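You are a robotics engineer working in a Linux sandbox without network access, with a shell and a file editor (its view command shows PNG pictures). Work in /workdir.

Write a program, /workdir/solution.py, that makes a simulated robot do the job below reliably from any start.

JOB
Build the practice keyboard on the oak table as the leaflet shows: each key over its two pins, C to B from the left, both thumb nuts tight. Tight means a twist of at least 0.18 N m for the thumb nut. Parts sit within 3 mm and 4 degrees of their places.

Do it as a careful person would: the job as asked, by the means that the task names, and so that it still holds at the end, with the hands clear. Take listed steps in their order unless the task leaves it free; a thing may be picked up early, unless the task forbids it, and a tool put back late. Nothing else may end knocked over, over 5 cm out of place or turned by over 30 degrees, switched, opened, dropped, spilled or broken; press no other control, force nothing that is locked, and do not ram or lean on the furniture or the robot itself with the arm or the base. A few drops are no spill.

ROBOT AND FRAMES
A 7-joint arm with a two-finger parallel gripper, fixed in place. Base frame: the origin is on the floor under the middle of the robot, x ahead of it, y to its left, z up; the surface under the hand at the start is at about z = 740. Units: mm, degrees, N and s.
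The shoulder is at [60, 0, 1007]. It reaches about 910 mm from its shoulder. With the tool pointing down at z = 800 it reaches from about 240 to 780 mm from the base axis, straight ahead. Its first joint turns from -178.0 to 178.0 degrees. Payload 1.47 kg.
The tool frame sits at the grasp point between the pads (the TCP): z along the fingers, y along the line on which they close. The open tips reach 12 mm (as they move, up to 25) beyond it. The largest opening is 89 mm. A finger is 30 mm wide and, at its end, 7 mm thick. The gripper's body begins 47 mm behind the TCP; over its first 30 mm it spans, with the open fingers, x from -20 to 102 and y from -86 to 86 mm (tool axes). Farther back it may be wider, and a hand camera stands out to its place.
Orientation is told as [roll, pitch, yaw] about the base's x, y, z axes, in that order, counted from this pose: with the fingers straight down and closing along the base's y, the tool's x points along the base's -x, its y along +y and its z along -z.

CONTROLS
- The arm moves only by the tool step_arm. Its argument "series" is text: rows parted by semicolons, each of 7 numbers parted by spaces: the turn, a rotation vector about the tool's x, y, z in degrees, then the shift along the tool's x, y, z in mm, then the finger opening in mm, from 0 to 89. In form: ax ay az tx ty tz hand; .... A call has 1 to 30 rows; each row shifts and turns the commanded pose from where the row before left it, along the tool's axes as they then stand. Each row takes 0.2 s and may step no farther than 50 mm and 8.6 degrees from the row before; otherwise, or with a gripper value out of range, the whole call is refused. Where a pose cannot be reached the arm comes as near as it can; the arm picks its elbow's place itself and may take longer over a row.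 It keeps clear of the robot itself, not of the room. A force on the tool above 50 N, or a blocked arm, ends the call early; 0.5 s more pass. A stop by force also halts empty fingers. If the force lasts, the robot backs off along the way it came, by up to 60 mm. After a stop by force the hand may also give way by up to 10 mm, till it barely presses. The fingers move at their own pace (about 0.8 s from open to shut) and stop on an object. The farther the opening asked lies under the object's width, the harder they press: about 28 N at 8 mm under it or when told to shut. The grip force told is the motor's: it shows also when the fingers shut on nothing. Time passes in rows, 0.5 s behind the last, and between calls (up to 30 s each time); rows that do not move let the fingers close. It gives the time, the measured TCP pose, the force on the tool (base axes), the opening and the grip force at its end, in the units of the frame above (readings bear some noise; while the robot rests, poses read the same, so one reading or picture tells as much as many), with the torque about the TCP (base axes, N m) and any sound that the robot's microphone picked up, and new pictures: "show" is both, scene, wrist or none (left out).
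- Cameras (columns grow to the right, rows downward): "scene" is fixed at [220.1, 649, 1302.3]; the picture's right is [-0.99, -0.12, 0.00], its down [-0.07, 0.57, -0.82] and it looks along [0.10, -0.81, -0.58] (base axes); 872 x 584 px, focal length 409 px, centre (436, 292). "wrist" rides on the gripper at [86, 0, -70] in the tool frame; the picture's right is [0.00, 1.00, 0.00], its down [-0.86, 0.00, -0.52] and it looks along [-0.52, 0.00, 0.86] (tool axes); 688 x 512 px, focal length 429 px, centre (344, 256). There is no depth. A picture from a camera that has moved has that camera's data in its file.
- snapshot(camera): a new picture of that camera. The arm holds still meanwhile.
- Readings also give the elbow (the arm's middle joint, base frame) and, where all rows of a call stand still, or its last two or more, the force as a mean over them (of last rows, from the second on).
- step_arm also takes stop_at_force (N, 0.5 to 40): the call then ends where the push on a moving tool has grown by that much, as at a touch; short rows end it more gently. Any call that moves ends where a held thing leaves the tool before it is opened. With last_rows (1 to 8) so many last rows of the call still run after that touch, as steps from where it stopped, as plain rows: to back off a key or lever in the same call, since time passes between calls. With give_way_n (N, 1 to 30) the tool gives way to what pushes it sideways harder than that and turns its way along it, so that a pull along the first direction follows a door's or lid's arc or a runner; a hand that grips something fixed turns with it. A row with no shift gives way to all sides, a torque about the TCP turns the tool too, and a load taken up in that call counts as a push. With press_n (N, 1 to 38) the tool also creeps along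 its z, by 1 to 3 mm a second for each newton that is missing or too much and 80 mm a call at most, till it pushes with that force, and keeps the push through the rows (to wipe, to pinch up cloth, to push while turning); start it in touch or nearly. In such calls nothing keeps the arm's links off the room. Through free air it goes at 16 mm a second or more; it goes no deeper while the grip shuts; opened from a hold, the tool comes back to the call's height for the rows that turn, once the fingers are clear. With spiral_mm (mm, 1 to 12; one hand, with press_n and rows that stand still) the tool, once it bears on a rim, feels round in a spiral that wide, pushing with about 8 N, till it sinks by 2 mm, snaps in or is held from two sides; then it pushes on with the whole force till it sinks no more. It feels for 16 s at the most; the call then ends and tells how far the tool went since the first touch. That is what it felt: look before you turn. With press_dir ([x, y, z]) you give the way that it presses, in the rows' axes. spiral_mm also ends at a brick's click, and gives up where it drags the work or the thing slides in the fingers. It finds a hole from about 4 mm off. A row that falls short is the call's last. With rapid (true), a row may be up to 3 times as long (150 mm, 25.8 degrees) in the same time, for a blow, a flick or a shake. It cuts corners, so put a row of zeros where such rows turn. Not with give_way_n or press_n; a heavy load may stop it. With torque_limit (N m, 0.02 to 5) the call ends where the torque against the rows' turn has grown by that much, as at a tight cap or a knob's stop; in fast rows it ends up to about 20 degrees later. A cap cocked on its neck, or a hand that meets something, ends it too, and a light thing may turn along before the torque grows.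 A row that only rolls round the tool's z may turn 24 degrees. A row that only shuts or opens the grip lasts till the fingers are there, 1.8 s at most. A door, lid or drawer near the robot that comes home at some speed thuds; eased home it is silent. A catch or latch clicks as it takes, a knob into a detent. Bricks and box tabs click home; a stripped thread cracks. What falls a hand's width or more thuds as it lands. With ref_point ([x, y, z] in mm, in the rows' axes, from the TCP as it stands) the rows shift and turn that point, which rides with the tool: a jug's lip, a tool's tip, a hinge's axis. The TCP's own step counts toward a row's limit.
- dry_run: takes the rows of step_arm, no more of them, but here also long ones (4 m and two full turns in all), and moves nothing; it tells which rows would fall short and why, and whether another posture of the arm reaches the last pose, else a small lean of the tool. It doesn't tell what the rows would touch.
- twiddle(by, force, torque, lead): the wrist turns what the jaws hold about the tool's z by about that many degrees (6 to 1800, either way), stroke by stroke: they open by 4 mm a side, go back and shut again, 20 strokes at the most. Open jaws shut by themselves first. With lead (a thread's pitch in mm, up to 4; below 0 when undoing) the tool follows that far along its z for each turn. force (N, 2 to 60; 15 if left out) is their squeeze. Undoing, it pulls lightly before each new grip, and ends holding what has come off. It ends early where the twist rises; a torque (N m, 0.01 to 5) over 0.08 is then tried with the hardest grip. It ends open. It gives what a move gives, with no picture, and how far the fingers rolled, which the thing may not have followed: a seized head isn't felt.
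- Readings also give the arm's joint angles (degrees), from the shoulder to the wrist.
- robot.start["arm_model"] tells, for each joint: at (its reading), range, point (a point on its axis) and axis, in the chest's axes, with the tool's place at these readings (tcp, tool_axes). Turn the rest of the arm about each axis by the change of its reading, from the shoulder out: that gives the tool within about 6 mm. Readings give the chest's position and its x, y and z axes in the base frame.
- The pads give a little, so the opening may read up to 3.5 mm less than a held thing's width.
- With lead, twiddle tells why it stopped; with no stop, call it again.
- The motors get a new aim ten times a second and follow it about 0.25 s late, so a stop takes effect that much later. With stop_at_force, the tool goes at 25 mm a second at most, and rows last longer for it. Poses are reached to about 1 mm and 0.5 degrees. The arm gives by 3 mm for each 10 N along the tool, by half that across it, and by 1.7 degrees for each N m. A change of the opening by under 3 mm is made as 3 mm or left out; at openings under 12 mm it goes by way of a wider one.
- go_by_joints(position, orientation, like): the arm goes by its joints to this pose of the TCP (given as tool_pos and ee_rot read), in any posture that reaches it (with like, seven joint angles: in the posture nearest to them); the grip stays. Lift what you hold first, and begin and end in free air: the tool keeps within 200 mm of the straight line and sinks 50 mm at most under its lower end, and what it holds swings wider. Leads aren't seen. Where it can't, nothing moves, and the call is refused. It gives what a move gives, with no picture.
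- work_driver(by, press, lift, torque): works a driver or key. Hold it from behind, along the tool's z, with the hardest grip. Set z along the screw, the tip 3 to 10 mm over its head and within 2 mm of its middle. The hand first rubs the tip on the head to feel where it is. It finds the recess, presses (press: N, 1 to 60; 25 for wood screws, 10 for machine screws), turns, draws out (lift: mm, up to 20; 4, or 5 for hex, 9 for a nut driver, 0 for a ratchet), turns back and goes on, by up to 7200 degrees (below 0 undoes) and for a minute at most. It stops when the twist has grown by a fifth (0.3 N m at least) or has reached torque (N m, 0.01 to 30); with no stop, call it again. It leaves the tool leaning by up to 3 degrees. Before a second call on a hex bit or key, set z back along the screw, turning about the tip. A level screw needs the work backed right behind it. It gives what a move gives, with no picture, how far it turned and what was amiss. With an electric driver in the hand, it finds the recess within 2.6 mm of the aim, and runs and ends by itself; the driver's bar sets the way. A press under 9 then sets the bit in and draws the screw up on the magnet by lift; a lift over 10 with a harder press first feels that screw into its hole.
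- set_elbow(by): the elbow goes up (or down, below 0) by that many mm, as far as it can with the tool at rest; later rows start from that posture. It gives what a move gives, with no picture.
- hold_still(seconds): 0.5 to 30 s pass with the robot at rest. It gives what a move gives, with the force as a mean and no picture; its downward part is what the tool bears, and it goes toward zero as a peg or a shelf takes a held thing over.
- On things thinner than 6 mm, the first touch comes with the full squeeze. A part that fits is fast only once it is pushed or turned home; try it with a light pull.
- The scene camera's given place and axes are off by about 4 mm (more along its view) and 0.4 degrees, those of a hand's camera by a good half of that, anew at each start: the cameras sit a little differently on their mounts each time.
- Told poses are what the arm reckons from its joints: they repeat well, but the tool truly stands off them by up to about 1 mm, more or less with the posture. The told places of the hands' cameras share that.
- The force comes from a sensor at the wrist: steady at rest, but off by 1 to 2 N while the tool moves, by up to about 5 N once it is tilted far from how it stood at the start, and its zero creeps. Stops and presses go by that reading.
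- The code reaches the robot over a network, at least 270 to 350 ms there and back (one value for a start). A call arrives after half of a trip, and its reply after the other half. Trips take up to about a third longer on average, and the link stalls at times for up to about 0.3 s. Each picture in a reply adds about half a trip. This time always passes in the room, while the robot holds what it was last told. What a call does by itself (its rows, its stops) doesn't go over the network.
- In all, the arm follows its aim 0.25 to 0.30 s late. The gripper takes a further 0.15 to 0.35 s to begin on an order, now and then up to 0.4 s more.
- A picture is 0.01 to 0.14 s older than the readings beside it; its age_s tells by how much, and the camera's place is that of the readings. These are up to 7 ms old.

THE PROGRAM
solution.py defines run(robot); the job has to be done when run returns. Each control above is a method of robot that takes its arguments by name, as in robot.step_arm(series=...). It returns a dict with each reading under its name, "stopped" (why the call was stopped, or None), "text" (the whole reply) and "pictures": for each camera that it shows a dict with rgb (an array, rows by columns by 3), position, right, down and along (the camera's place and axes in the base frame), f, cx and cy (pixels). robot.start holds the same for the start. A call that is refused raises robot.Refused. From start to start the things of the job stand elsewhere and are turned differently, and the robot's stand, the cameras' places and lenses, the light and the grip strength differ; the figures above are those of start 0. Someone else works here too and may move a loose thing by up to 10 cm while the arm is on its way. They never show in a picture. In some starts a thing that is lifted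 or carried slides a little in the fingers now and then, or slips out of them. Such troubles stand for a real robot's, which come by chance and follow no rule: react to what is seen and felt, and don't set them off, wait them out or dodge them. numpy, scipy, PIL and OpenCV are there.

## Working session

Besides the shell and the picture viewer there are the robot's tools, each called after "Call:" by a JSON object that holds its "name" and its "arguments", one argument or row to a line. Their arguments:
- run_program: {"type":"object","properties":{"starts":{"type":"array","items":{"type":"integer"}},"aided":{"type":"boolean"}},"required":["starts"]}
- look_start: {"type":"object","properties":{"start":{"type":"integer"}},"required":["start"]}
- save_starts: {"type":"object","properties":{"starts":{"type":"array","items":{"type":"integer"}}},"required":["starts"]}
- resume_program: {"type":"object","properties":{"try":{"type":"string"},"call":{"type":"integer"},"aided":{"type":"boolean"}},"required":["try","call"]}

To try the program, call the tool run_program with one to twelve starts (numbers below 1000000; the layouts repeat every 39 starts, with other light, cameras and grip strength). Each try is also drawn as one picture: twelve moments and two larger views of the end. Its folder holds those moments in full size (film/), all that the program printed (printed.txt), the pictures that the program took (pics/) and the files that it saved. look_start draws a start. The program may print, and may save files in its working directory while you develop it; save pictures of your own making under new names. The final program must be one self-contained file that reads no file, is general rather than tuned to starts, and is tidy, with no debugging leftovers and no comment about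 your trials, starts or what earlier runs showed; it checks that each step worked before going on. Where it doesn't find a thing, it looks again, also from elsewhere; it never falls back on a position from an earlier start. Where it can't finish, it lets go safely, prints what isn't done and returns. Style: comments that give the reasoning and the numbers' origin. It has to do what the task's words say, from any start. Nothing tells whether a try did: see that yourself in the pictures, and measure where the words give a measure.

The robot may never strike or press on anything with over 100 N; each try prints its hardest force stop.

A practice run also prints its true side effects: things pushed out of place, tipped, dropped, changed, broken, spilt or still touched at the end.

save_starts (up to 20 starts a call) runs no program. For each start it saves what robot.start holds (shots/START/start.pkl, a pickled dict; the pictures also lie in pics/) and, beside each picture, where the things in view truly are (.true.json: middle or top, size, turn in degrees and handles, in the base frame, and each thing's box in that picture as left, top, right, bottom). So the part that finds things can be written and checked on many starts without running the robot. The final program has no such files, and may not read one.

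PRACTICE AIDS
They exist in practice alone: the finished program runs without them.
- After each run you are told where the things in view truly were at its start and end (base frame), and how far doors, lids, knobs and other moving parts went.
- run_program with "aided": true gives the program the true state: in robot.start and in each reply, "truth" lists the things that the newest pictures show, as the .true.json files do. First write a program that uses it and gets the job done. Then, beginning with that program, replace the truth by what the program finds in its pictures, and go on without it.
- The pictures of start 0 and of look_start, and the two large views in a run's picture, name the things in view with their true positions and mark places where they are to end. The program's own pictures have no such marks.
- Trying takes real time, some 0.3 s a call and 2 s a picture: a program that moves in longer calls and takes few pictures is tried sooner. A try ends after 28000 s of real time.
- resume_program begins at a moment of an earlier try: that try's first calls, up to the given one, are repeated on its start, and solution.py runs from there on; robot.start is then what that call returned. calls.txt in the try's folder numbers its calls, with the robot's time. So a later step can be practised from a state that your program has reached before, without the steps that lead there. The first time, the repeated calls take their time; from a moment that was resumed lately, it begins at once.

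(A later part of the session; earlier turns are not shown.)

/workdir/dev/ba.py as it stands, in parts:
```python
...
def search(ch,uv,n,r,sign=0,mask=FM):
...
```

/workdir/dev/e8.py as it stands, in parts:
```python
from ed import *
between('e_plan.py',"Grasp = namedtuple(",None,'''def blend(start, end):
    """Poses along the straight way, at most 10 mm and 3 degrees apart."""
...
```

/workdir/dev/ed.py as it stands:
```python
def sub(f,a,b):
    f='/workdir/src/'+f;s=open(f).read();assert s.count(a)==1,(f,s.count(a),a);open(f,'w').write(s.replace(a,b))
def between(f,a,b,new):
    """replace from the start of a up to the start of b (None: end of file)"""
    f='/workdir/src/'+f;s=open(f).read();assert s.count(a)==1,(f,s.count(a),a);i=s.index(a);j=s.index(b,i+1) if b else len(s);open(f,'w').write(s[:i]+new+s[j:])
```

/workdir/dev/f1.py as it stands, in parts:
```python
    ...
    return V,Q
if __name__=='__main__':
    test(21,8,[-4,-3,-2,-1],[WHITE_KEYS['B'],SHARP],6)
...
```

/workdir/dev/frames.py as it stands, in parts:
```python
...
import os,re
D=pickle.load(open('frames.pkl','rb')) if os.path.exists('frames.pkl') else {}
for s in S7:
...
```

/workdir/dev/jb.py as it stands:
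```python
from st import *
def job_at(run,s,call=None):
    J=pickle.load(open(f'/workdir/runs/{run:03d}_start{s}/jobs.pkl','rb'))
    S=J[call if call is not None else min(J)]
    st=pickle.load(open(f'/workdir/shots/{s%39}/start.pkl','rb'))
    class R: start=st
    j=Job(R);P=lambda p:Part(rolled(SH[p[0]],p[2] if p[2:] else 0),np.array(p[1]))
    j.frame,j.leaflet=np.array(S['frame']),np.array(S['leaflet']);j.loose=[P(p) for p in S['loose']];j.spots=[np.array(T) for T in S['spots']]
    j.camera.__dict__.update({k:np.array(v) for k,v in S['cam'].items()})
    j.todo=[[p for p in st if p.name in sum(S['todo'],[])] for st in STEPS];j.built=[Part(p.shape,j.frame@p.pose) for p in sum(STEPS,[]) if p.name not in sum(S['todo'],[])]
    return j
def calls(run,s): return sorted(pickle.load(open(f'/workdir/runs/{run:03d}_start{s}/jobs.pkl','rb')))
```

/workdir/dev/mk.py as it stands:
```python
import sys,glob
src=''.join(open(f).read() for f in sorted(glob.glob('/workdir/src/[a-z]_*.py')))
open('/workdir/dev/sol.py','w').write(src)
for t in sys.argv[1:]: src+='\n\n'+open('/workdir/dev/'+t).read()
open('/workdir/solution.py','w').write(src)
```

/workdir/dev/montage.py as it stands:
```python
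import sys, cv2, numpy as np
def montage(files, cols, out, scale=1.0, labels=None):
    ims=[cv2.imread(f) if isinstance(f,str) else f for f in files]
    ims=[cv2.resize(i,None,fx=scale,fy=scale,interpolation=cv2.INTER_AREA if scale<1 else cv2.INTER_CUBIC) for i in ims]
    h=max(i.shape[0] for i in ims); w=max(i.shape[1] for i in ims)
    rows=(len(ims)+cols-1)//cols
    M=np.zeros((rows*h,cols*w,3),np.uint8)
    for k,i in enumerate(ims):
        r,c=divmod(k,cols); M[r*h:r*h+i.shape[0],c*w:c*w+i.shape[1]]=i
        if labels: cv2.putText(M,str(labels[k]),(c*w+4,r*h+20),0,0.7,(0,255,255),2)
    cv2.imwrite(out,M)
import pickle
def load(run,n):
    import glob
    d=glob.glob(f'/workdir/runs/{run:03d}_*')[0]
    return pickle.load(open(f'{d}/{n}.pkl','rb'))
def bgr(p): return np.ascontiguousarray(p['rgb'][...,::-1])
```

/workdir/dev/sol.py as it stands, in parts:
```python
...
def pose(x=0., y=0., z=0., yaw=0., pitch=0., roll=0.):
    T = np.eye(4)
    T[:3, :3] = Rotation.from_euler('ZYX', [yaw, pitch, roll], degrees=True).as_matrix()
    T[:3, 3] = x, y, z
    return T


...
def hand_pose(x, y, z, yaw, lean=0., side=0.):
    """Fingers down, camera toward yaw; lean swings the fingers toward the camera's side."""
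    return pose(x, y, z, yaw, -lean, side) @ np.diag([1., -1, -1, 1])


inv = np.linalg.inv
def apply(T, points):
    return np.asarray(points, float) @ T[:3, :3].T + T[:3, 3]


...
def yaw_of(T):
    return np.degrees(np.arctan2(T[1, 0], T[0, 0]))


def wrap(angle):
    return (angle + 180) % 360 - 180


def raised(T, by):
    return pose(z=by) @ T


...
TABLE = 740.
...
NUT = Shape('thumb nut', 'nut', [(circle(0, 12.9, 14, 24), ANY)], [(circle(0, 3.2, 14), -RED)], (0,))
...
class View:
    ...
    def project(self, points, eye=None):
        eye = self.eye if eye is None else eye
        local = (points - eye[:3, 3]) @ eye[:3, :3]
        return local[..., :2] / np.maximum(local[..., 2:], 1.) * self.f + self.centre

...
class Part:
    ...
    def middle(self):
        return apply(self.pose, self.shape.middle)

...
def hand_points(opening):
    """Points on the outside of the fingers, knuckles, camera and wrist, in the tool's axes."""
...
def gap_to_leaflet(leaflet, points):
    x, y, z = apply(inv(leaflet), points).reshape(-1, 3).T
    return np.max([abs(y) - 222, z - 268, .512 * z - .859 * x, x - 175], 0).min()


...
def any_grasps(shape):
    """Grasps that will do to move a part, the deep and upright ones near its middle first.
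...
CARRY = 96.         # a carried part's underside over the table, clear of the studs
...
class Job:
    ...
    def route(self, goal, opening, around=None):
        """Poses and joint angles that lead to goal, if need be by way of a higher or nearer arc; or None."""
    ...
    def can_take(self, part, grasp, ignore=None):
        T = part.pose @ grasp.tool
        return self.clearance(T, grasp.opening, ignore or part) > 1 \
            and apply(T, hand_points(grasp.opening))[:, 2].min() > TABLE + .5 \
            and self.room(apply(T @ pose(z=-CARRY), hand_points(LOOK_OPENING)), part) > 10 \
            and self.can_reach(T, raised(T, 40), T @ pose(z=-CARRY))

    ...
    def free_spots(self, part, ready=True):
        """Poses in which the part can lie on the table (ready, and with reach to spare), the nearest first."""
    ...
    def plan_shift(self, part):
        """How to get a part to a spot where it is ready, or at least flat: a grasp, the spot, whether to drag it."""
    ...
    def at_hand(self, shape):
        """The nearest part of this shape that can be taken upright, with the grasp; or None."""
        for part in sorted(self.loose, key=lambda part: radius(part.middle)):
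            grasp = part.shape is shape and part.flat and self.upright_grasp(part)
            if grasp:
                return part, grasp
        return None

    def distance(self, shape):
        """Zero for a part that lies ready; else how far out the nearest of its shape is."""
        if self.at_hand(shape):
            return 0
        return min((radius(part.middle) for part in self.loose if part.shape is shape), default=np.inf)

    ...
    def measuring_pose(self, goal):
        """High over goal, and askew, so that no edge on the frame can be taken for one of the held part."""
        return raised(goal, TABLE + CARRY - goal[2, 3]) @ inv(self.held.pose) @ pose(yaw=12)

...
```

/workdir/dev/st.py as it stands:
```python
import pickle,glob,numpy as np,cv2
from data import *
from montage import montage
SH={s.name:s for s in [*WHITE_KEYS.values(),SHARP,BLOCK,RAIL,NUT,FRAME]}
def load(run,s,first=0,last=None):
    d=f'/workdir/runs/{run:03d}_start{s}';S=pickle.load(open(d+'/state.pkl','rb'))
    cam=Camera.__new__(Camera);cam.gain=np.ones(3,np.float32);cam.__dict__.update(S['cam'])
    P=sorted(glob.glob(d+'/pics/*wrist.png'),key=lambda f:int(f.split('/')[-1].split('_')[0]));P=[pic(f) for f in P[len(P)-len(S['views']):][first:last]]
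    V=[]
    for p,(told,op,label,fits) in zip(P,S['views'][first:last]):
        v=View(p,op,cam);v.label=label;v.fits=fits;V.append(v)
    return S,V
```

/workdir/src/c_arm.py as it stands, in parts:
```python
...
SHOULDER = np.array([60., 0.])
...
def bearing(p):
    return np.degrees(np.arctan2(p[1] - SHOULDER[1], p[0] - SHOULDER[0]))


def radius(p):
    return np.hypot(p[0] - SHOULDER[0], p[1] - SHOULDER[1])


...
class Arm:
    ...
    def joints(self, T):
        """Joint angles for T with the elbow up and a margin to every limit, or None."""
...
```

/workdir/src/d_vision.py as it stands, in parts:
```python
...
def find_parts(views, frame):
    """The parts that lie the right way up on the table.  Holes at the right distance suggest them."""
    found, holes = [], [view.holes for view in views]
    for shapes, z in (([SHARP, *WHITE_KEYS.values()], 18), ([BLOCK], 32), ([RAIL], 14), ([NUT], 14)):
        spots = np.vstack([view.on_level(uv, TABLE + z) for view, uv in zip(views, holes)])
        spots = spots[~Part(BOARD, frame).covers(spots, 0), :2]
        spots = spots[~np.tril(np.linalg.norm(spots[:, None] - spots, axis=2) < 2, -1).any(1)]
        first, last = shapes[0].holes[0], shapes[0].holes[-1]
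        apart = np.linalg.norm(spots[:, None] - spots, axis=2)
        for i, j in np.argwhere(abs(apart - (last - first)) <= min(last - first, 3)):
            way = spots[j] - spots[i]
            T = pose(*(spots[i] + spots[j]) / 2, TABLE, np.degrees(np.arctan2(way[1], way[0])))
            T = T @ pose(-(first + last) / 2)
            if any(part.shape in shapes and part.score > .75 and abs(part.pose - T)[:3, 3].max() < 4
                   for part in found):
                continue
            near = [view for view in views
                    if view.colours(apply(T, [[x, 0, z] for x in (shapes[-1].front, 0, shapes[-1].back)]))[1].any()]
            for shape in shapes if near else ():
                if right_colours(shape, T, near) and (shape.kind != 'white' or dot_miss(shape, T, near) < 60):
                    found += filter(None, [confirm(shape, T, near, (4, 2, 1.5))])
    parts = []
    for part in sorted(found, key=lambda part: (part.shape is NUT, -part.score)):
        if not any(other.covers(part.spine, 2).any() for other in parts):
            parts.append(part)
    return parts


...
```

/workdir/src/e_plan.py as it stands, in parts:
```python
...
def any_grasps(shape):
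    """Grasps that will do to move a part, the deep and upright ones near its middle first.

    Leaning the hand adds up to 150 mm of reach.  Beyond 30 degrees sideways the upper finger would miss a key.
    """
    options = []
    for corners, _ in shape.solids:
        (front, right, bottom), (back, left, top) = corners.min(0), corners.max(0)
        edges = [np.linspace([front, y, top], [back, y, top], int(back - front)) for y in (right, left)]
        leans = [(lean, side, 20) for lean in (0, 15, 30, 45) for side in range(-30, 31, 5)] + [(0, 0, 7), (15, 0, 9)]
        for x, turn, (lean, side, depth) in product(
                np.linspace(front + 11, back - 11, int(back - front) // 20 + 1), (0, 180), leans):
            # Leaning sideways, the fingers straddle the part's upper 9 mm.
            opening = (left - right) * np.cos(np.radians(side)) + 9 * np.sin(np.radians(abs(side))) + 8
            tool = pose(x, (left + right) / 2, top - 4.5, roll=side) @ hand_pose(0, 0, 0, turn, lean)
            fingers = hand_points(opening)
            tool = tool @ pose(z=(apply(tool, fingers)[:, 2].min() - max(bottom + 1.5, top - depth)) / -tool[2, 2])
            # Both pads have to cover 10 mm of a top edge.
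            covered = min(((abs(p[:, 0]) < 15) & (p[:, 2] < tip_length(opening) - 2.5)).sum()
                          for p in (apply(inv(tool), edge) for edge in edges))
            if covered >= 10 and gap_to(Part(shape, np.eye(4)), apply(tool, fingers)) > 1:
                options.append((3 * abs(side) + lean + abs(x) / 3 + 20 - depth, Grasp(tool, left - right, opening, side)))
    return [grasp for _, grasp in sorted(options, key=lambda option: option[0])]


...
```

```bash
cd /workdir/dev; python mk.py trace.py; python sm.py 37; python - <<'E'
from st import *
import re
FR=pickle.load(open('frames.pkl','rb'))
for d in sorted(glob.glob('/workdir/runs/03[4-7]_start*/jobs.pkl')):
    s=int(re.search(r'start(\d+)',d)[1])%39
    J=pickle.load(open(d,'rb'))
    if not J: continue
    S=J[min(J)]
    if len(S['loose'])==17 and len(S['todo'][0])==7: FR[s]=(np.array(S['frame']),np.array(S['leaflet']),[(p[0],np.array(p[1])) for p in S['loose']])
FR[26]=pickle.load(open('/tmp/s26.pkl','rb'))
pickle.dump(FR,open('frames.pkl','wb'));print(sorted(FR),{s:len(v[2]) for s,v in FR.items() if len(v[2])!=17})
E
cat > plan39.py <<'E'
from jb import *
import time,sys
FR=pickle.load(open('frames.pkl','rb'))
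def job_true(s):
    st=pickle.load(open(f'/workdir/shots/{s%39}/start.pkl','rb'))
    class R: start=st
    j=Job(R);j.frame,j.leaflet,P=FR[s];j.loose=[Part(SH[n],T) for n,T in P]
    return j
def put(j,T): j.arm.aim=j.arm.at=T;j.arm.angles=j.arm.joints(T)
def check(s,j=None):
    j=j or job_true(s);out=[];t=time.time()
    for step in j.todo:
        while step:
            pl=min(step,key=lambda p:j.distance(p.shape));step.remove(pl)
            put(j,j.frame@hand_pose(-26,0,135,0))
            c=j.at_hand(pl.shape)
            if c:
                p,g=c
                if not j.route(p.pose@g.tool@pose(z=-CARRY),50): out.append(f'{pl.name} NO ROUTE')
            else:
                ps=[p for p in j.loose if p.shape is pl.shape]
                if not ps: out.append(f'{pl.name} missing');continue
                p=min(ps,key=lambda p:radius(p.middle));plan=j.plan_shift(p)
                if plan is None: out.append(f'{pl.name} FAIL');continue
                else:
                    g,P,l=plan;A=p.pose@g.tool@pose(z=-CARRY)
                    out.append(f'{pl.name}: {"drag" if l else "carry"} x{g.tool[0,3]:.0f} lean{np.degrees(np.arcsin(abs(g.tool[0,2]))):.0f} side{g.side} d{np.linalg.norm((P-p.pose)[:2,3]):.0f} turn{wrap(yaw_of(P)-yaw_of(p.pose)):.0f} lf{gap_to_leaflet(j.leaflet,apply(A,hand_points(50))):.0f}'+('' if j.route(A,50) else ' NO ROUTE')+';')
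            j.loose.remove(p)
            if c and p.shape is not NUT:
                put(j,p.pose@g.tool@pose(z=-CARRY));j.held=Part(p.shape,inv(g.tool))
                if not j.route(j.measuring_pose(j.frame@pl.pose),p.shape.width): out.append(f'{pl.name} NO ROUTE BACK')
                j.held=None
            elif not c and not l:
                put(j,A);j.held=Part(p.shape,inv(g.eased))
                if not j.route(raised(P@g.eased,CARRY),p.shape.width): out.append(f'{pl.name} NO CARRY ROUTE')
                j.held=None
            j.built.append(Part(p.shape,j.frame@pl.pose))
            if p.shape.kind in('white','sharp','block'): j.spots.append(pose(*p.middle[:2],TABLE,yaw_of(p.pose)))
    return out,time.time()-t
if __name__=='__main__':
  for s in (map(int,sys.argv[1:]) if sys.argv[1:] else sorted(FR)):
    out,t=check(s)
    if out: print(s,*out,'%.0fs'%t,flush=True)
E
timeout 550 python plan39.py
```

```text
037_start11 | : p16 p17 cpu 25 mem 273
037_start13 | : p16 p17 cpu 23 mem 269
037_start15 | : p16 p17 cpu 20 mem 271
037_start27 | : p17 cpu 9 mem 244
037_start28 | : p17 cpu 6 mem 251
037_start29 | : p17 cpu 8 mem 245
037_start33 | : p17 cpu 9 mem 248
037_start35 | : p17 cpu 7 mem 246
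[1, 3, 4, 5, 6, 7, 9, 10, 11, 12, 13, 14, 15, 16, 17, 18, 19, 20, 22, 23, 24, 25, 26, 27, 28, 29, 30, 33, 35, 36] {3: 14, 12: 16, 19: 15, 24: 16, 30: 16}
1 D key: drag x-3 lean15 side0 d75 turn10 lf103; 1s
3 G sharp missing A sharp missing right thumb nut missing 1s
6 D key: drag x37 lean0 side30 d259 turn-8 lf68; right end block: drag x-10 lean0 side0 d83 turn0 lf73; 2s
7 D key: drag x-17 lean0 side-5 d88 turn-8 lf70; right end block: drag x-10 lean0 side5 d118 turn-1 lf109; 1s
9 D key: drag x48 lean30 side5 d137 turn6 lf24; right end block: drag x-10 lean0 side0 d68 turn-3 lf141; 1s
11 D key: carry x11 lean30 side0 d142 turn58 lf56; 1s
12 D key: carry x19 lean0 side0 d153 turn59 lf75; A sharp missing 1s
13 A key: drag x-35 lean0 side0 d73 turn4 lf155; D key: carry x11 lean30 side0 d144 turn67 lf89; 1s
14 D key: drag x-23 lean15 side25 d263 turn-43 lf86; right end block: drag x-10 lean0 side-5 d124 turn12 lf84; 2s
15 D key: drag x29 lean30 side0 d159 turn37 lf66; 1s
17 A key: drag x-35 lean0 side-10 d121 turn-1 lf169; D key: drag x-35 lean0 side-30 d192 turn-5 lf140; left end block: drag x-10 lean0 side0 d50 turn6 lf152; right end block: drag x-48 lean0 side10 d125 turn4 lf113; 3s
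18 A key: drag x1 lean0 side-5 d70 turn-1 lf133; D key: drag x-58 lean15 side-10 d151 turn5 lf57; right end block: drag x-28 lean0 side5 d64 turn4 lf90; 2s
19 G sharp missing A sharp missing 1s
23 D key: drag x1 lean0 side-5 d72 turn-3 lf81; right end block: drag x-10 lean0 side5 d109 turn-3 lf120; 1s
24 A sharp missing 1s
26 D key: drag x42 lean15 side5 d122 turn8 lf41; 1s
27 D key: drag x-4 lean15 side-5 d46 turn-0 lf85; right end block: drag x-28 lean0 side5 d92 turn-9 lf147; 1s
29 D key: carry x23 lean15 side0 d151 turn74 lf87; 1s
30 A sharp missing 2s
33 D key: drag x61 lean15 side15 d133 turn21 lf60; right end block: carry x74 lean30 side0 d225 turn-103 lf90; right thumb nut FAIL 5s
35 right end block: carry x-32 lean15 side0 d209 turn-81 lf142; 1s
36 A key: drag x-9 lean30 side0 d88 turn6 lf99; D key: drag x-41 lean15 side-15 d151 turn-1 lf78; right end block: drag x-10 lean0 side10 d106 turn26 lf141; 2s
```

```bash
cd /workdir/dev; python - <<'E'
from plan39 import *
for s in sorted(FR):
    j=job_true(s)
    print(s,[(round(radius(p.middle)),round(bearing(p.middle))) for p in j.loose if p.shape is NUT],end='; ')
j=job_true(33)
N=[p for p in j.loose if p.shape is NUT];print([p.middle.round() for p in N])
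p=max(N,key=lambda p:radius(p.middle))
j.spots=[pose(*q.middle[:2],TABLE,yaw_of(q.pose)) for q in j.loose if q.shape.kind in('white','sharp','block')]
j.loose=[p]
print(len(any_grasps(NUT)),len(j.free_spots(p)),[ (g.side,g.tool[:3,3].round()) for g in any_grasps(NUT)][:5],[j.can_take(p,g) for g in any_grasps(NUT)])
E
```

```text
1 [(471, -37), (389, -49)]; 3 [(482, -42)]; 4 [(532, -38), (443, -48)]; 5 [(546, -53), (610, -49)]; 6 [(523, 0), (608, 4)]; 7 [(572, -6), (617, 0)]; 9 [(560, -6), (626, 3)]; 10 [(544, -2), (639, 6)]; 11 [(424, 3), (548, 13)]; 12 [(502, -60), (570, -46)]; 13 [(469, 8), (521, 13)]; 14 [(592, 4), (553, 0)]; 15 [(467, -3), (562, 4)]; 16 [(425, -55), (460, -46)]; 17 [(575, 6), (597, 2)]; 18 [(568, 1), (646, 7)]; 19 [(484, -56), (578, -49)]; 20 [(491, -60), (637, -43)]; 22 [(468, -53), (571, -44)]; 23 [(553, -9), (596, -3)]; 24 [(538, -39), (422, -54)]; 25 [(525, -42), (411, -50)]; 26 [(426, -45), (449, -36)]; 27 [(622, 6), (576, 1)]; 28 [(537, -45), (486, -49)]; 29 [(394, -47), (419, -38)]; 30 [(522, -47), (467, -56)]; 33 [(763, 13), (574, -8)]; 35 [(572, -59), (650, -51)]; 36 [(590, 10), (380, 18)]; [array([803., 175., 747.]), array([629., -79., 747.])]
0 22 [] []
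```

```bash
cd /workdir/dev; cat > /tmp/e.py <<'E'
from ed import *
sub('e_plan.py','''        edges = [np.linspace(''','''        bottom = 0 if shape is NUT else bottom
        edges = [np.linspace(''')
sub('d_vision.py','''            way = spots[j] - spots[i]
''','''            way = spots[j] - (spots[i] if i != j else SHOULDER)   # a nut is taken to face outward
''')
E
PYTHONPATH=. python /tmp/e.py; python mk.py trace.py; python - <<'E'
from plan39 import *
j=job_true(33)
for p in j.loose:
    if p.shape is NUT: p.pose=pose(*p.pose[:3,3],bearing(p.middle))
print(len(any_grasps(NUT)),check(33,j))
E
```

```text
62 (['D key: drag x61 lean15 side15 d133 turn21 lf60;', 'right end block: carry x74 lean30 side0 d225 turn-103 lf90;', 'right thumb nut: carry x-7 lean15 side0 d90 turn-59 lf142;'], 5.728364706039429)
```

Call:
{"name": "run_program", "arguments": {
  "starts": [72,50,52,54,65,84,29,35]
}}

```text
start 72: the program ran to its end; ended at 1207 s after 517 calls; force stops 0; side effects: none; picture: runs/038_start72/film.png
truly, at the start (base frame, mm): red dot key middle [235.0, 568.0, 749.0], turned -134.0 degrees; orange dot key middle [355.0, 789.0, 749.0], turned -144.0 degrees; yellow dot key middle [170.0, 425.0, 749.0], turned 43.0 degrees; green dot key middle [307.0, 570.0, 749.0], turned 48.0 degrees; blue dot key middle [180.0, 490.0, 749.0], turned 47.0 degrees; purple dot key middle [341.0, 649.0, 749.0], turned 57.0 degrees; pink dot key middle [243.0, 491.0, 749.0], turned 45.0 degrees; sharp key middle [560.0, 37.0, 755.0], turned -135.0 degrees; sharp key middle [549.0, 108.0, 755.0], turned -138.0 degrees; sharp key middle [587.0, 135.0, 755.0], turned -141.0 degrees; sharp key middle [627.0, 167.0, 755.0], turned -135.0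 degrees; sharp key middle [640.0, 196.0, 755.0], turned -136.0 degrees; end block middle [713.0, 184.0, 756.0], turned -136.0 degrees; end block middle [839.0, 384.0, 756.0], turned 147.0 degrees; key rail middle [380.0, 217.0, 747.0], turned -46.0 degrees; thumb nut middle [629.0, -80.0, 747.0], turned -134.0 degrees
truly, at the end (base frame, mm): red dot key middle [429.0, 416.0, 778.0], turned -45.0 degrees; orange dot key middle [446.0, 400.0, 778.0], turned -45.0 degrees; yellow dot key middle [462.0, 383.0, 778.0], turned -46.0 degrees; green dot key middle [479.0, 366.0, 778.0], turned -46.0 degrees; blue dot key middle [495.0, 350.0, 778.0], turned -45.0 degrees; purple dot key middle [512.0, 333.0, 778.0], turned -45.0 degrees; pink dot key middle [529.0, 317.0, 778.0], turned -46.0 degrees; sharp key middle [474.0, 408.0, 784.0], turned -45.0 degrees; sharp key middle [453.0, 427.0, 784.0], turned -46.0 degrees; sharp key middle [503.0, 378.0, 784.0], turned -46.0 degrees; sharp key middle [522.0, 359.0, 784.0], turned -46.0 degrees; sharp key middle [541.0, 340.0, 784.0], turned -46.0 degrees; end block middle [410.0, 436.0, 773.0], turned -45.0 degrees; end block middle [548.0, 297.0, 773.0], turned -45.0 degrees; key rail middle [485.0, 373.0, 796.0], turned 135.0 degrees; thumb nut middle [416.0, 442.0, 810.0], turned -98.0 degrees
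The keyboard is built.

start 50: the program ran to its end; ended at 1236 s after 475 calls; force stops 0; side effects: none; picture: runs/038_start50/film.png
truly, at the start (base frame, mm): red dot key middle [100.0, 640.0, 749.0], turned 49.0 degrees; orange dot key middle [283.0, 829.0, 749.0], turned 166.0 degrees; yellow dot key middle [-32.0, 536.0, 749.0], turned -137.0 degrees; green dot key middle [158.0, 677.0, 749.0], turned 46.0 degrees; blue dot key middle [39.0, 536.0, 749.0], turned 43.0 degrees; purple dot key middle [209.0, 690.0, 749.0], turned 45.0 degrees; pink dot key middle [93.0, 562.0, 749.0], turned 45.0 degrees; sharp key middle [370.0, 148.0, 755.0], turned 42.0 degrees; sharp key middle [465.0, 132.0, 755.0], turned -138.0 degrees; sharp key middle [444.0, 201.0, 755.0], turned -135.0 degrees; sharp key middle [493.0, 233.0, 755.0], turned -136.0 degrees; sharp key middle [508.0, 259.0, 755.0], turned -135.0 degrees; end block middle [576.0, 248.0, 756.0], turned -133.0 degrees; end block middle [629.0, 332.0, 756.0], turned -138.0 degrees; key rail middle [218.0, 326.0, 747.0], turned -47.0 degrees; thumb nut middle [484.0, 18.0, 747.0], turned -124.0 degrees
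truly, at the end (base frame, mm): red dot key middle [288.0, 487.0, 778.0], turned -45.0 degrees; orange dot key middle [304.0, 470.0, 778.0], turned -45.0 degrees; yellow dot key middle [321.0, 453.0, 778.0], turned -45.0 degrees; green dot key middle [337.0, 437.0, 778.0], turned -45.0 degrees; blue dot key middle [354.0, 420.0, 778.0], turned -45.0 degrees; purple dot key middle [371.0, 403.0, 778.0], turned -45.0 degrees; pink dot key middle [388.0, 388.0, 778.0], turned -45.0 degrees; sharp key middle [313.0, 498.0, 784.0], turned -45.0 degrees; sharp key middle [333.0, 478.0, 784.0], turned -45.0 degrees; sharp key middle [362.0, 448.0, 784.0], turned -45.0 degrees; sharp key middle [381.0, 430.0, 784.0], turned -45.0 degrees; sharp key middle [399.0, 411.0, 784.0], turned -45.0 degrees; end block middle [269.0, 506.0, 773.0], turned -45.0 degrees; end block middle [407.0, 368.0, 773.0], turned -45.0 degrees; key rail middle [344.0, 443.0, 796.0], turned 135.0 degrees; thumb nut middle [275.0, 512.0, 810.0], turned -92.0 degrees
The keyboard is built.

start 52: the program ran to its end; ended at 1271 s after 535 calls; force stops 0; side effects: none; picture: runs/038_start52/film.png
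truly, at the start (base frame, mm): red dot key middle [142.0, 619.0, 749.0], turned 48.0 degrees; orange dot key middle [336.0, 805.0, 749.0], turned 155.0 degrees; yellow dot key middle [34.0, 498.0, 749.0], turned 45.0 degrees; green dot key middle [142.0, 688.0, 749.0], turned 47.0 degrees; blue dot key middle [59.0, 547.0, 749.0], turned 44.0 degrees; purple dot key middle [207.0, 698.0, 749.0], turned 42.0 degrees; pink dot key middle [86.0, 606.0, 749.0], turned 47.0 degrees; sharp key middle [394.0, 128.0, 755.0], turned -145.0 degrees; sharp key middle [427.0, 164.0, 755.0], turned -137.0 degrees; sharp key middle [453.0, 195.0, 755.0], turned -130.0 degrees; sharp key middle [485.0, 236.0, 755.0], turned -134.0 degrees; sharp key middle [518.0, 252.0, 755.0], turned -133.0 degrees; end block middle [551.0, 281.0, 756.0], turned -137.0 degrees; end block middle [631.0, 362.0, 756.0], turned -129.0 degrees; key rail middle [225.0, 297.0, 747.0], turned -48.0 degrees; thumb nut middle [525.0, 66.0, 747.0], turned -134.0 degrees
truly, at the end (base frame, mm): red dot key middle [288.0, 486.0, 778.0], turned -45.0 degrees; orange dot key middle [304.0, 470.0, 778.0], turned -45.0 degrees; yellow dot key middle [321.0, 453.0, 778.0], turned -45.0 degrees; green dot key middle [337.0, 437.0, 778.0], turned -45.0 degrees; blue dot key middle [354.0, 420.0, 778.0], turned -45.0 degrees; purple dot key middle [370.0, 404.0, 778.0], turned -46.0 degrees; pink dot key middle [387.0, 387.0, 778.0], turned -45.0 degrees; sharp key middle [312.0, 498.0, 784.0], turned -45.0 degrees; sharp key middle [332.0, 478.0, 784.0], turned -45.0 degrees; sharp key middle [361.0, 449.0, 784.0], turned -46.0 degrees; sharp key middle [380.0, 430.0, 784.0], turned -46.0 degrees; sharp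 key middle [399.0, 411.0, 784.0], turned -45.0 degrees; end block middle [268.0, 507.0, 773.0], turned -45.0 degrees; end block middle [407.0, 368.0, 773.0], turned -45.0 degrees; key rail middle [344.0, 444.0, 796.0], turned 135.0 degrees; thumb nut middle [275.0, 512.0, 810.0], turned -96.0 degrees
The keyboard is built.

start 54: the program ran to its end; ended at 1169 s after 489 calls; force stops 0; side effects: none; picture: runs/038_start54/film.png
truly, at the start (base frame, mm): red dot key middle [169.0, 597.0, 749.0], turned 43.0 degrees; orange dot key middle [326.0, 820.0, 749.0], turned -178.0 degrees; yellow dot key middle [35.0, 472.0, 749.0], turned 41.0 degrees; green dot key middle [208.0, 625.0, 749.0], turned 45.0 degrees; blue dot key middle [78.0, 511.0, 749.0], turned 47.0 degrees; purple dot key middle [250.0, 668.0, 749.0], turned 38.0 degrees; pink dot key middle [114.0, 573.0, 749.0], turned 47.0 degrees; sharp key middle [425.0, 72.0, 755.0], turned -137.0 degrees; sharp key middle [488.0, 98.0, 755.0], turned -128.0 degrees; sharp key middle [478.0, 178.0, 755.0], turned -133.0 degrees; sharp key middle [541.0, 176.0, 755.0], turned 46.0 degrees; sharp key middle [550.0, 221.0, 755.0], turned -133.0 degrees; end block middle [595.0, 250.0, 756.0], turned -137.0 degrees; end block middle [669.0, 270.0, 756.0], turned 53.0 degrees; key rail middle [261.0, 262.0, 747.0], turned -48.0 degrees; thumb nut middle [526.0, -27.0, 747.0], turned 114.0 degrees
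truly, at the end (base frame, mm): red dot key middle [324.0, 451.0, 778.0], turned -45.0 degrees; orange dot key middle [340.0, 434.0, 778.0], turned -45.0 degrees; yellow dot key middle [356.0, 418.0, 778.0], turned -45.0 degrees; green dot key middle [373.0, 402.0, 778.0], turned -46.0 degrees; blue dot key middle [389.0, 385.0, 778.0], turned -46.0 degrees; purple dot key middle [406.0, 368.0, 778.0], turned -45.0 degrees; pink dot key middle [423.0, 351.0, 778.0], turned -45.0 degrees; sharp key middle [348.0, 462.0, 784.0], turned -45.0 degrees; sharp key middle [368.0, 442.0, 784.0], turned -45.0 degrees; sharp key middle [397.0, 414.0, 784.0], turned -46.0 degrees; sharp key middle [416.0, 394.0, 784.0], turned -46.0 degrees; sharp key middle [435.0, 375.0, 784.0], turned -45.0 degrees; end block middle [304.0, 470.0, 773.0], turned -45.0 degrees; end block middle [442.0, 332.0, 773.0], turned -45.0 degrees; key rail middle [379.0, 408.0, 796.0], turned 135.0 degrees; thumb nut middle [310.0, 477.0, 810.0], turned 156.0 degrees
The keyboard is built.

start 65: the program ran to its end; ended at 1174 s after 471 calls; force stops 0; side effects: none; picture: runs/038_start65/film.png
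truly, at the start (base frame, mm): red dot key middle [487.0, 388.0, 749.0], turned 4.0 degrees; orange dot key middle [711.0, 477.0, 749.0], turned 177.0 degrees; yellow dot key middle [308.0, 392.0, 749.0], turned -12.0 degrees; green dot key middle [542.0, 400.0, 749.0], turned 0.0 degrees; blue dot key middle [379.0, 412.0, 749.0], turned -2.0 degrees; purple dot key middle [595.0, 430.0, 749.0], turned 4.0 degrees; pink dot key middle [429.0, 393.0, 749.0], turned 2.0 degrees; sharp key middle [283.0, -55.0, 755.0], turned -177.0 degrees; sharp key middle [334.0, -158.0, 755.0], turned 171.0 degrees; sharp key middle [401.0, -120.0, 755.0], turned 170.0 degrees; sharp key middle [452.0, -118.0, 755.0], turned 179.0 degrees; sharp key middle [498.0, -117.0, 755.0], turned -177.0 degrees; end block middle [548.0, -166.0, 756.0], turned -178.0 degrees; end block middle [625.0, -137.0, 756.0], turned 178.0 degrees; key rail middle [326.0, 123.0, 747.0], turned -88.0 degrees; thumb nut middle [359.0, -302.0, 747.0], turned 86.0 degrees
truly, at the end (base frame, mm): red dot key middle [497.0, 191.0, 778.0], turned -90.0 degrees; orange dot key middle [498.0, 168.0, 778.0], turned -90.0 degrees; yellow dot key middle [498.0, 144.0, 778.0], turned -90.0 degrees; green dot key middle [498.0, 121.0, 778.0], turned -90.0 degrees; blue dot key middle [498.0, 97.0, 778.0], turned -90.0 degrees; purple dot key middle [497.0, 74.0, 778.0], turned -90.0 degrees; pink dot key middle [498.0, 50.0, 778.0], turned -90.0 degrees; sharp key middle [523.0, 182.0, 784.0], turned -91.0 degrees; sharp key middle [523.0, 153.0, 784.0], turned -90.0 degrees; sharp key middle [523.0, 112.0, 784.0], turned -90.0 degrees; sharp key middle [523.0, 86.0, 784.0], turned -91.0 degrees; sharp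 key middle [523.0, 59.0, 784.0], turned -90.0 degrees; end block middle [498.0, 219.0, 773.0], turned -90.0 degrees; end block middle [498.0, 22.0, 773.0], turned -90.0 degrees; key rail middle [506.0, 121.0, 796.0], turned -90.0 degrees; thumb nut middle [506.0, 218.0, 810.0], turned 133.0 degrees
The keyboard is built.

start 84: the program ran to its end; ended at 1288 s after 680 calls; force stops 0; side effects: none; picture: runs/038_start84/film.png
truly, at the start (base frame, mm): red dot key middle [159.0, 576.0, 749.0], turned -130.0 degrees; orange dot key middle [349.0, 802.0, 749.0], turned -127.0 degrees; yellow dot key middle [51.0, 477.0, 749.0], turned 36.0 degrees; green dot key middle [207.0, 595.0, 749.0], turned 45.0 degrees; blue dot key middle [131.0, 477.0, 749.0], turned 45.0 degrees; purple dot key middle [276.0, 651.0, 749.0], turned 30.0 degrees; pink dot key middle [163.0, 509.0, 749.0], turned 45.0 degrees; sharp key middle [451.0, 50.0, 755.0], turned -137.0 degrees; sharp key middle [487.0, 104.0, 755.0], turned -132.0 degrees; sharp key middle [531.0, 118.0, 755.0], turned -140.0 degrees; sharp key middle [534.0, 168.0, 755.0], turned -134.0 degrees; sharp key middle [592.0, 186.0, 755.0], turned 42.0 degrees; end block middle [628.0, 216.0, 756.0], turned -133.0 degrees; end block middle [697.0, 264.0, 756.0], turned -134.0 degrees; key rail middle [255.0, 291.0, 747.0], turned -43.0 degrees; thumb nut middle [582.0, -1.0, 747.0], turned -16.0 degrees
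truly, at the end (base frame, mm): red dot key middle [358.0, 416.0, 778.0], turned -45.0 degrees; orange dot key middle [375.0, 400.0, 778.0], turned -45.0 degrees; yellow dot key middle [391.0, 383.0, 778.0], turned -45.0 degrees; green dot key middle [408.0, 367.0, 778.0], turned -45.0 degrees; blue dot key middle [425.0, 350.0, 778.0], turned -45.0 degrees; purple dot key middle [442.0, 333.0, 778.0], turned -45.0 degrees; pink dot key middle [458.0, 316.0, 778.0], turned -45.0 degrees; sharp key middle [383.0, 428.0, 784.0], turned -45.0 degrees; sharp key middle [403.0, 407.0, 784.0], turned -45.0 degrees; sharp key middle [432.0, 378.0, 784.0], turned -46.0 degrees; sharp key middle [451.0, 359.0, 784.0], turned -45.0 degrees; sharp key middle [470.0, 340.0, 784.0], turned -45.0 degrees; end block middle [340.0, 436.0, 773.0], turned -45.0 degrees; end block middle [478.0, 298.0, 773.0], turned -45.0 degrees; key rail middle [415.0, 373.0, 796.0], turned 135.0 degrees; thumb nut middle [346.0, 442.0, 810.0], turned 17.0 degrees
Stopped: no thumb nut lies ready.  Not fitted: right thumb nut

start 29: the program ran to its end; ended at 1089 s after 455 calls; force stops 0; side effects: none; picture: runs/038_start29/film.png
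truly, at the start (base frame, mm): red dot key middle [487.0, 423.0, 749.0], turned 4.0 degrees; orange dot key middle [771.0, 391.0, 749.0], turned 99.0 degrees; yellow dot key middle [315.0, 382.0, 749.0], turned 4.0 degrees; green dot key middle [539.0, 395.0, 749.0], turned 0.0 degrees; blue dot key middle [370.0, 389.0, 749.0], turned 5.0 degrees; purple dot key middle [602.0, 377.0, 749.0], turned -7.0 degrees; pink dot key middle [432.0, 397.0, 749.0], turned -3.0 degrees; sharp key middle [323.0, -131.0, 755.0], turned 178.0 degrees; sharp key middle [363.0, -126.0, 755.0], turned -180.0 degrees; sharp key middle [396.0, -108.0, 755.0], turned 180.0 degrees; sharp key middle [453.0, -109.0, 755.0], turned -176.0 degrees; sharp key middle [492.0, -126.0, 755.0], turned -180.0 degrees; end block middle [537.0, -138.0, 756.0], turned 178.0 degrees; end block middle [623.0, -135.0, 756.0], turned -176.0 degrees; key rail middle [298.0, 122.0, 747.0], turned -91.0 degrees; thumb nut middle [330.0, -287.0, 747.0], turned 37.0 degrees
truly, at the end (base frame, mm): red dot key middle [498.0, 190.0, 778.0], turned -90.0 degrees; orange dot key middle [498.0, 167.0, 778.0], turned -90.0 degrees; yellow dot key middle [498.0, 143.0, 778.0], turned -90.0 degrees; green dot key middle [498.0, 120.0, 778.0], turned -90.0 degrees; blue dot key middle [498.0, 97.0, 778.0], turned -91.0 degrees; purple dot key middle [498.0, 73.0, 778.0], turned -90.0 degrees; pink dot key middle [498.0, 50.0, 778.0], turned -90.0 degrees; sharp key middle [523.0, 181.0, 784.0], turned -90.0 degrees; sharp key middle [524.0, 153.0, 784.0], turned -90.0 degrees; sharp key middle [523.0, 112.0, 784.0], turned -91.0 degrees; sharp key middle [523.0, 85.0, 784.0], turned -91.0 degrees; sharp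 key middle [523.0, 58.0, 784.0], turned -90.0 degrees; end block middle [498.0, 218.0, 773.0], turned -90.0 degrees; end block middle [498.0, 23.0, 773.0], turned -90.0 degrees; key rail middle [507.0, 121.0, 796.0], turned -90.0 degrees; thumb nut middle [507.0, 218.0, 810.0], turned 88.0 degrees
The keyboard is built.

start 35: the program ran to its end; ended at 1158 s after 473 calls; force stops 0; side effects: none; picture: runs/038_start35/film.png
truly, at the start (base frame, mm): red dot key middle [489.0, 186.0, 749.0], turned -3.0 degrees; orange dot key middle [641.0, 185.0, 749.0], turned -1.0 degrees; yellow dot key middle [322.0, 177.0, 749.0], turned 9.0 degrees; green dot key middle [541.0, 221.0, 749.0], turned 2.0 degrees; blue dot key middle [380.0, 195.0, 749.0], turned 0.0 degrees; purple dot key middle [590.0, 211.0, 749.0], turned 2.0 degrees; pink dot key middle [435.0, 181.0, 749.0], turned -2.0 degrees; sharp key middle [309.0, -312.0, 755.0], turned 174.0 degrees; sharp key middle [358.0, -347.0, 755.0], turned -180.0 degrees; sharp key middle [398.0, -337.0, 755.0], turned -178.0 degrees; sharp key middle [436.0, -317.0, 755.0], turned -176.0 degrees; sharp key middle [483.0, -312.0, 755.0], turned -180.0 degrees; end block middle [538.0, -381.0, 756.0], turned -177.0 degrees; end block middle [738.0, -403.0, 756.0], turned -96.0 degrees; key rail middle [319.0, -85.0, 747.0], turned -88.0 degrees; thumb nut middle [358.0, -488.0, 747.0], turned -118.0 degrees
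truly, at the end (base frame, mm): red dot key middle [498.0, -9.0, 778.0], turned -90.0 degrees; orange dot key middle [498.0, -33.0, 778.0], turned -90.0 degrees; yellow dot key middle [498.0, -56.0, 778.0], turned -90.0 degrees; green dot key middle [498.0, -79.0, 778.0], turned -90.0 degrees; blue dot key middle [497.0, -103.0, 778.0], turned -91.0 degrees; purple dot key middle [497.0, -127.0, 778.0], turned -90.0 degrees; pink dot key middle [497.0, -151.0, 778.0], turned -89.0 degrees; sharp key middle [523.0, -19.0, 784.0], turned -90.0 degrees; sharp key middle [523.0, -47.0, 784.0], turned -90.0 degrees; sharp key middle [523.0, -88.0, 784.0], turned -91.0 degrees; sharp key middle [523.0, -115.0, 784.0], turned -91.0 degrees; sharp key middle [523.0, -142.0, 784.0], turned -90.0 degrees; end block middle [498.0, 17.0, 773.0], turned -90.0 degrees; end block middle [498.0, -178.0, 773.0], turned -90.0 degrees; key rail middle [506.0, -80.0, 796.0], turned 90.0 degrees; thumb nut middle [507.0, 18.0, 810.0], turned -81.0 degrees
The keyboard is built.
```

```bash
cd /workdir/dev; python sm.py 38 | cut -c1-900
```

```text
038_start29 | : p17 | D: p1 | left: s | right: s | key rail: s cpu 9 mem 245
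038_start35 | : p17 | C: !fingers met something at C key close_on<take! p8 | left: s | right: p3 s cpu 10 mem 246
038_start50 | : p16 p17 | D: p1 | right: s cpu 18 mem 272
038_start52 | : p16 p17 | A: p2 | D: p1 | left: s | right: !held thing left tool move<lift! p3 s s | key rail: !held thing left tool move<lift! p1 | left nut: s | right nut: s cpu 26 mem 271
038_start54 | : p17 | B: !held thing left tool move<lift! p1 | D: p1 | left: s | key rail: !fingers met something at key rail close_on<take! p1 | right nut: s cpu 11 mem 250
038_start65 | : p17 | C: !fingers met something at C key close_on<take! p7 | D: p1 | right: s cpu 10 mem 245
038_start72 | : p17 | D: p1 | left: s | right: p3 !held thing left tool move<lift! p3 | right nut: p1 cpu 18 mem 245
038_start84 | : p17 | F: !held thing left tool travel! p6 !held thing left tool move<lift! p5 p14 | D: p2 !held thing left tool move<lift! p2 | left: s | right: p3 | left nut: s | right nut: !held thing left tool move<lift! p0 p0 !no thumb nut lies ready fetch! p0 p0 !no thumb nut lies ready fetch! p0 p0 !no thumb nut lies ready fetch! p0 p0 !no thumb nut lies ready fetch! p0 p0 !no thumb nut lies ready fetch! cpu 48 mem 246
```

View /workdir/runs/038_start84/film.png

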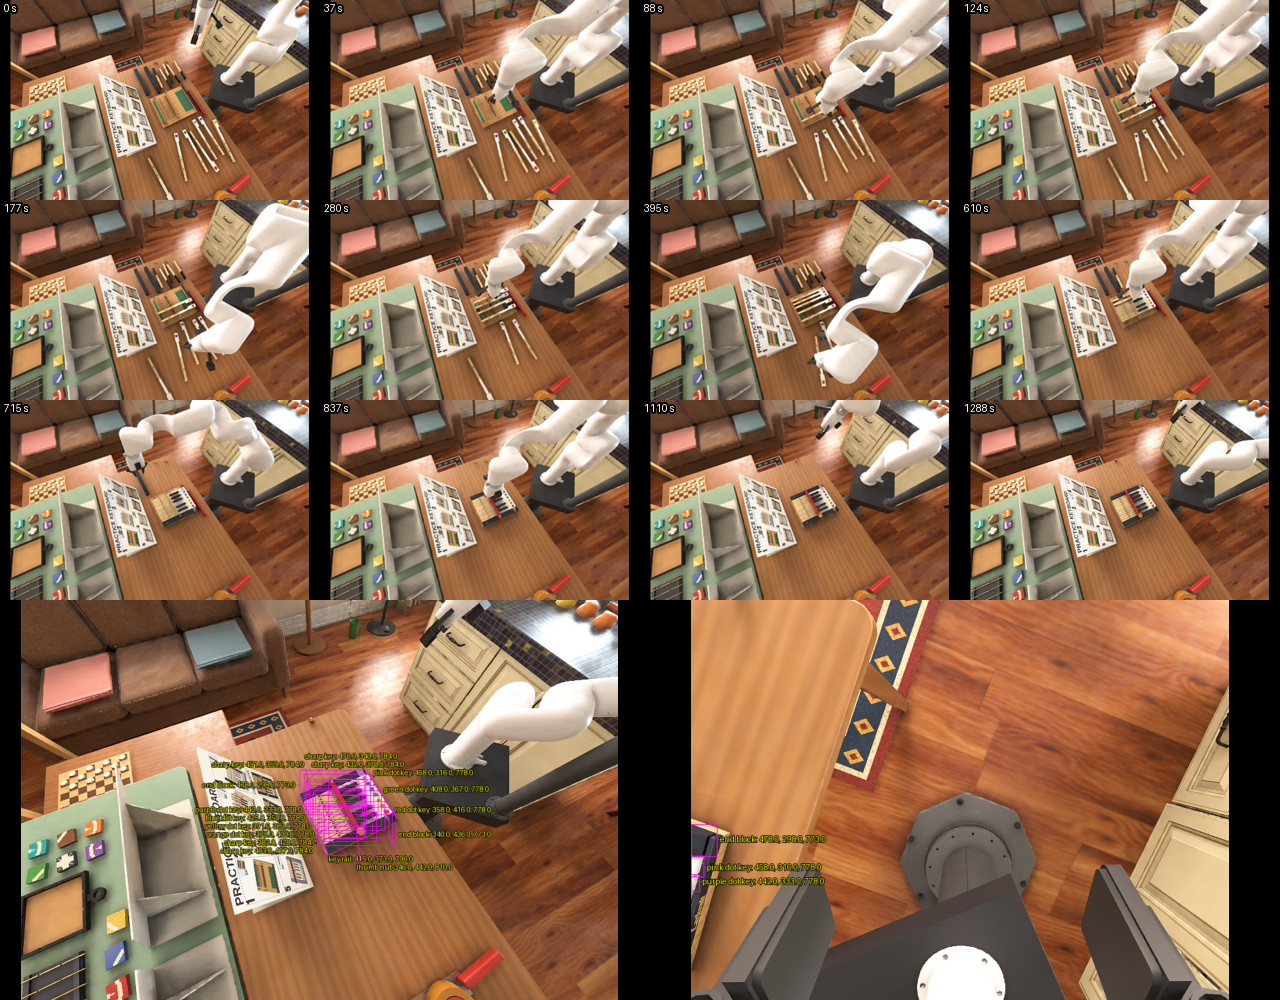

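```bash
cd /workdir/dev; grep -n "right thumb nut at call" ../runs/038_start84/trace.txt; awk '/== right thumb nut/{c++} c==1' ../runs/038_start84/trace.txt | cut -c1-190 | head -30; cat cr.py
```

```text
603:== right thumb nut at call 520
646:== right thumb nut at call 558
680:== right thumb nut at call 587
719:== right thumb nut at call 619
753:== right thumb nut at call 648
787:== right thumb nut at call 677
== right thumb nut at call 520
#521 t1050  grip<travel<take (-13.64 97.25 132.26 | 41.98 -0.70 -0.10) F 0.0 0.0 0.1 M 0.01 -0.02 0.0 w 50.0 0.1 q 29 18 29 112 -11 51 -21
#522 t1052 go_by_joints travel<take<fetch (-69.38 -408.03 125.36 | -40.72 0.20 0.20) F -0.1 -0.1 0.3 M 0.02 -0.03 0.0 w 50.0 0.1 q 2 31 2 90 -1 58 0
#523 snapshot look<take<fetch view 92
   fit thumb nut take<fetch<install (-68.95 -409.42 0.46 | -41.70 -0.00 0.00) moved [ 0.52  0.21 -0.  ] [-0.   -0.   -0.88] [[48, 48], [24, 24]]
#524 t1054  move<close_on<take (-69.17 -408.95 79.86 | -41.72 0.10 -0.30) F 0.0 0.1 0.1 M -0.01 -0.02 0.0 w 34.7 0.0 q 3 35 1 92 -1 52 2
#525 t1056  move<close_on<take (-69.45 -410.36 65.66 | -41.72 -0.10 -0.10) F 0.1 0.2 0.1 M -0.02 0.0 0.0 w 34.7 0.1 q 2 36 1 92 -1 50 1
#526 t1060  feel<close_on<take (-69.17 -410.36 28.56 | -41.72 -0.10 -0.10) F 0.0 -0.3 0.0 M 0.06 -0.02 0.0 w 34.7 0.0 q 4 40 0 93 0 46 1
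#527 t1063  grip<close_on<take (-69.02 -410.50 29.06 | -41.72 -0.10 -0.20) F -0.7 -0.2 2.1 M 0.02 0.0 0.0 w 25.2 28.0 q 4 40 0 93 0 46 1
#528 t1064  move<lift<fetch (-69.73 -409.66 67.86 | -41.72 -0.10 -0.10) F 0.1 -0.3 -0.4 M 0.05 0.0 0.0 w 22.4 1.6 q 4 36 0 93 0 50 1
#529 t1065  move<lift<fetch (-69.17 -410.08 71.16 | -41.72 -0.10 -0.10) F 0.4 -0.1 -0.3 M 0.03 0.04 0.0 w 0.0 22.2 q 4 36 0 92 0 51 1 stopped in row 1: the held thing left the tool; the comm
   !! TROUBLE stopped in row 1: the held thing left the tool; the commanded pose is now the measured one move<lift<fetch
#530 t1067  grip<let_go<recover (-68.74 -410.08 71.36 | -41.72 -0.10 -0.10) F 0.2 0.1 -0.2 M 0.01 0.01 0.0 w 8.2 0.0 q 4 36 0 92 0 51 1
#531 t1069  rise<let_go<recover (-69.09 -409.59 125.66 | -41.72 -0.10 -0.10) F 0.2 0.0 -0.4 M 0.01 0.01 0.0 w 8.2 0.1 q 4 31 0 90 0 57 1
#532 t1071  grip<travel<overlook (-68.81 -409.73 126.06 | -41.72 -0.10 -0.10) F 0.2 0.2 -0.1 M -0.02 0.01 0.0 w 88.7 0.2 q 4 31 0 90 0 57 1
#533 t1073 go_by_joints travel<overlook<look_at (-197.80 -439.24 318.56 | -52.32 -31.00 0.00) F -0.2 -0.1 -0.3 M 0.04 -0.05 0.02 w 88.7 0.0 q -2 -9 -4 124 -1 34 1
#534 snapshot look<overlook<look_at view 93
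#535 t1076 go_by_joints travel<overlook<look_at (-21.03 -452.73 325.86 | -40.92 -32.60 0.20) F -0.1 0.0 -0.2 M 0.02 -0.02 0.01 w 88.7 0.1 q 3 14 0 95 0 37 0
#536 snapshot look<overlook<look_at view 94
#537 t1079 go_by_joints travel<overlook<look_at (-59.30 -280.05 319.56 | -29.52 -31.00 0.10) F -0.1 0.3 -0.2 M 0.0 -0.05 -0.01 w 88.7 0.1 q 15 -9 0 124 0 34 0
#538 snapshot look<overlook<look_at view 95
#539 t1081 go_by_joints travel<overlook<look_at (-196.76 -301.36 287.86 | -40.92 -31.30 0.30) F 0.4 -0.1 -0.2 M 0.04 0.03 0.03 w 88.7 0.1 q 4 -28 0 146 0 30 0
#540 snapshot look<overlook<look_at view 96
   parts 0
#541 t1086 go_by_joints travel<overlook<look_round (151.67 -384.06 320.46 | -28.82 -47.90 0.30) F -0.3 0.2 -0.5 M 0.02 -0.06 0.0 w 88.7 0.0 q 15 30 0 82 0 18 0
#542 snapshot look<overlook<look_round view 97
#543 t1089 go_by_joints travel<overlook<look_round (245.62 -23.11 319.16 | -0.72 -47.70 0.10) F -0.4 0.6 -0.6 M 0.0 -0.08 -0.05 w 88.7 0.0 q 43 30 1 82 -1 19 0
#544 snapshot look<overlook<look_round view 98
#545 t1092 go_by_joints travel<overlook<look_round (157.84 342.84 319.16 | 27.48 -47.90 -0.00) F -0.2 -0.2 0.0 M 0.02 -0.04 0.02 w 88.7 0.0 q 72 30 0 83 0 18 0
#546 snapshot look<overlook<look_round view 99
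import sys,glob,cv2,numpy as np
# cr.py RUN START N x0 y0 x1 y1 scale cols : crops of the last N wrist pictures
run,s,n,x0,y0,x1,y1=map(int,sys.argv[1:8]);k=float(sys.argv[8]);c=int(sys.argv[9])
F=sorted(glob.glob(f'/workdir/runs/{run:03d}_start{s}/pics/*wrist.png'))[-n:]
I=[cv2.resize(cv2.imread(f)[y0:y1,x0:x1],None,fx=k,fy=k,interpolation=cv2.INTER_CUBIC) for f in F]
while len(I)%c: I.append(I[0]*0)
cv2.imwrite('/workdir/view/cr.png',np.vstack([np.hstack(I[i:i+c]) for i in range(0,len(I),c)]))
```

```bash
cd /workdir/dev; python - <<'E'
from st import *
S,V=load(38,84,92,97)
p=apply(S['frame'],[-69,-409,7]);I=[]
for v in V:
    u=v.project(p).astype(int);im=np.pad(v.image[...,::-1].astype(np.uint8),((100,100),(100,100),(0,0)))
    I.append(cv2.resize(im[u[1]+25:u[1]+175,u[0]+25:u[0]+175],None,fx=2.5,fy=2.5,interpolation=cv2.INTER_CUBIC))
I.append(I[0]*0)
cv2.imwrite('/workdir/view/a.png',np.vstack([np.hstack(I[:3]),np.hstack(I[3:])]))
E
```

```text
(no output)
```

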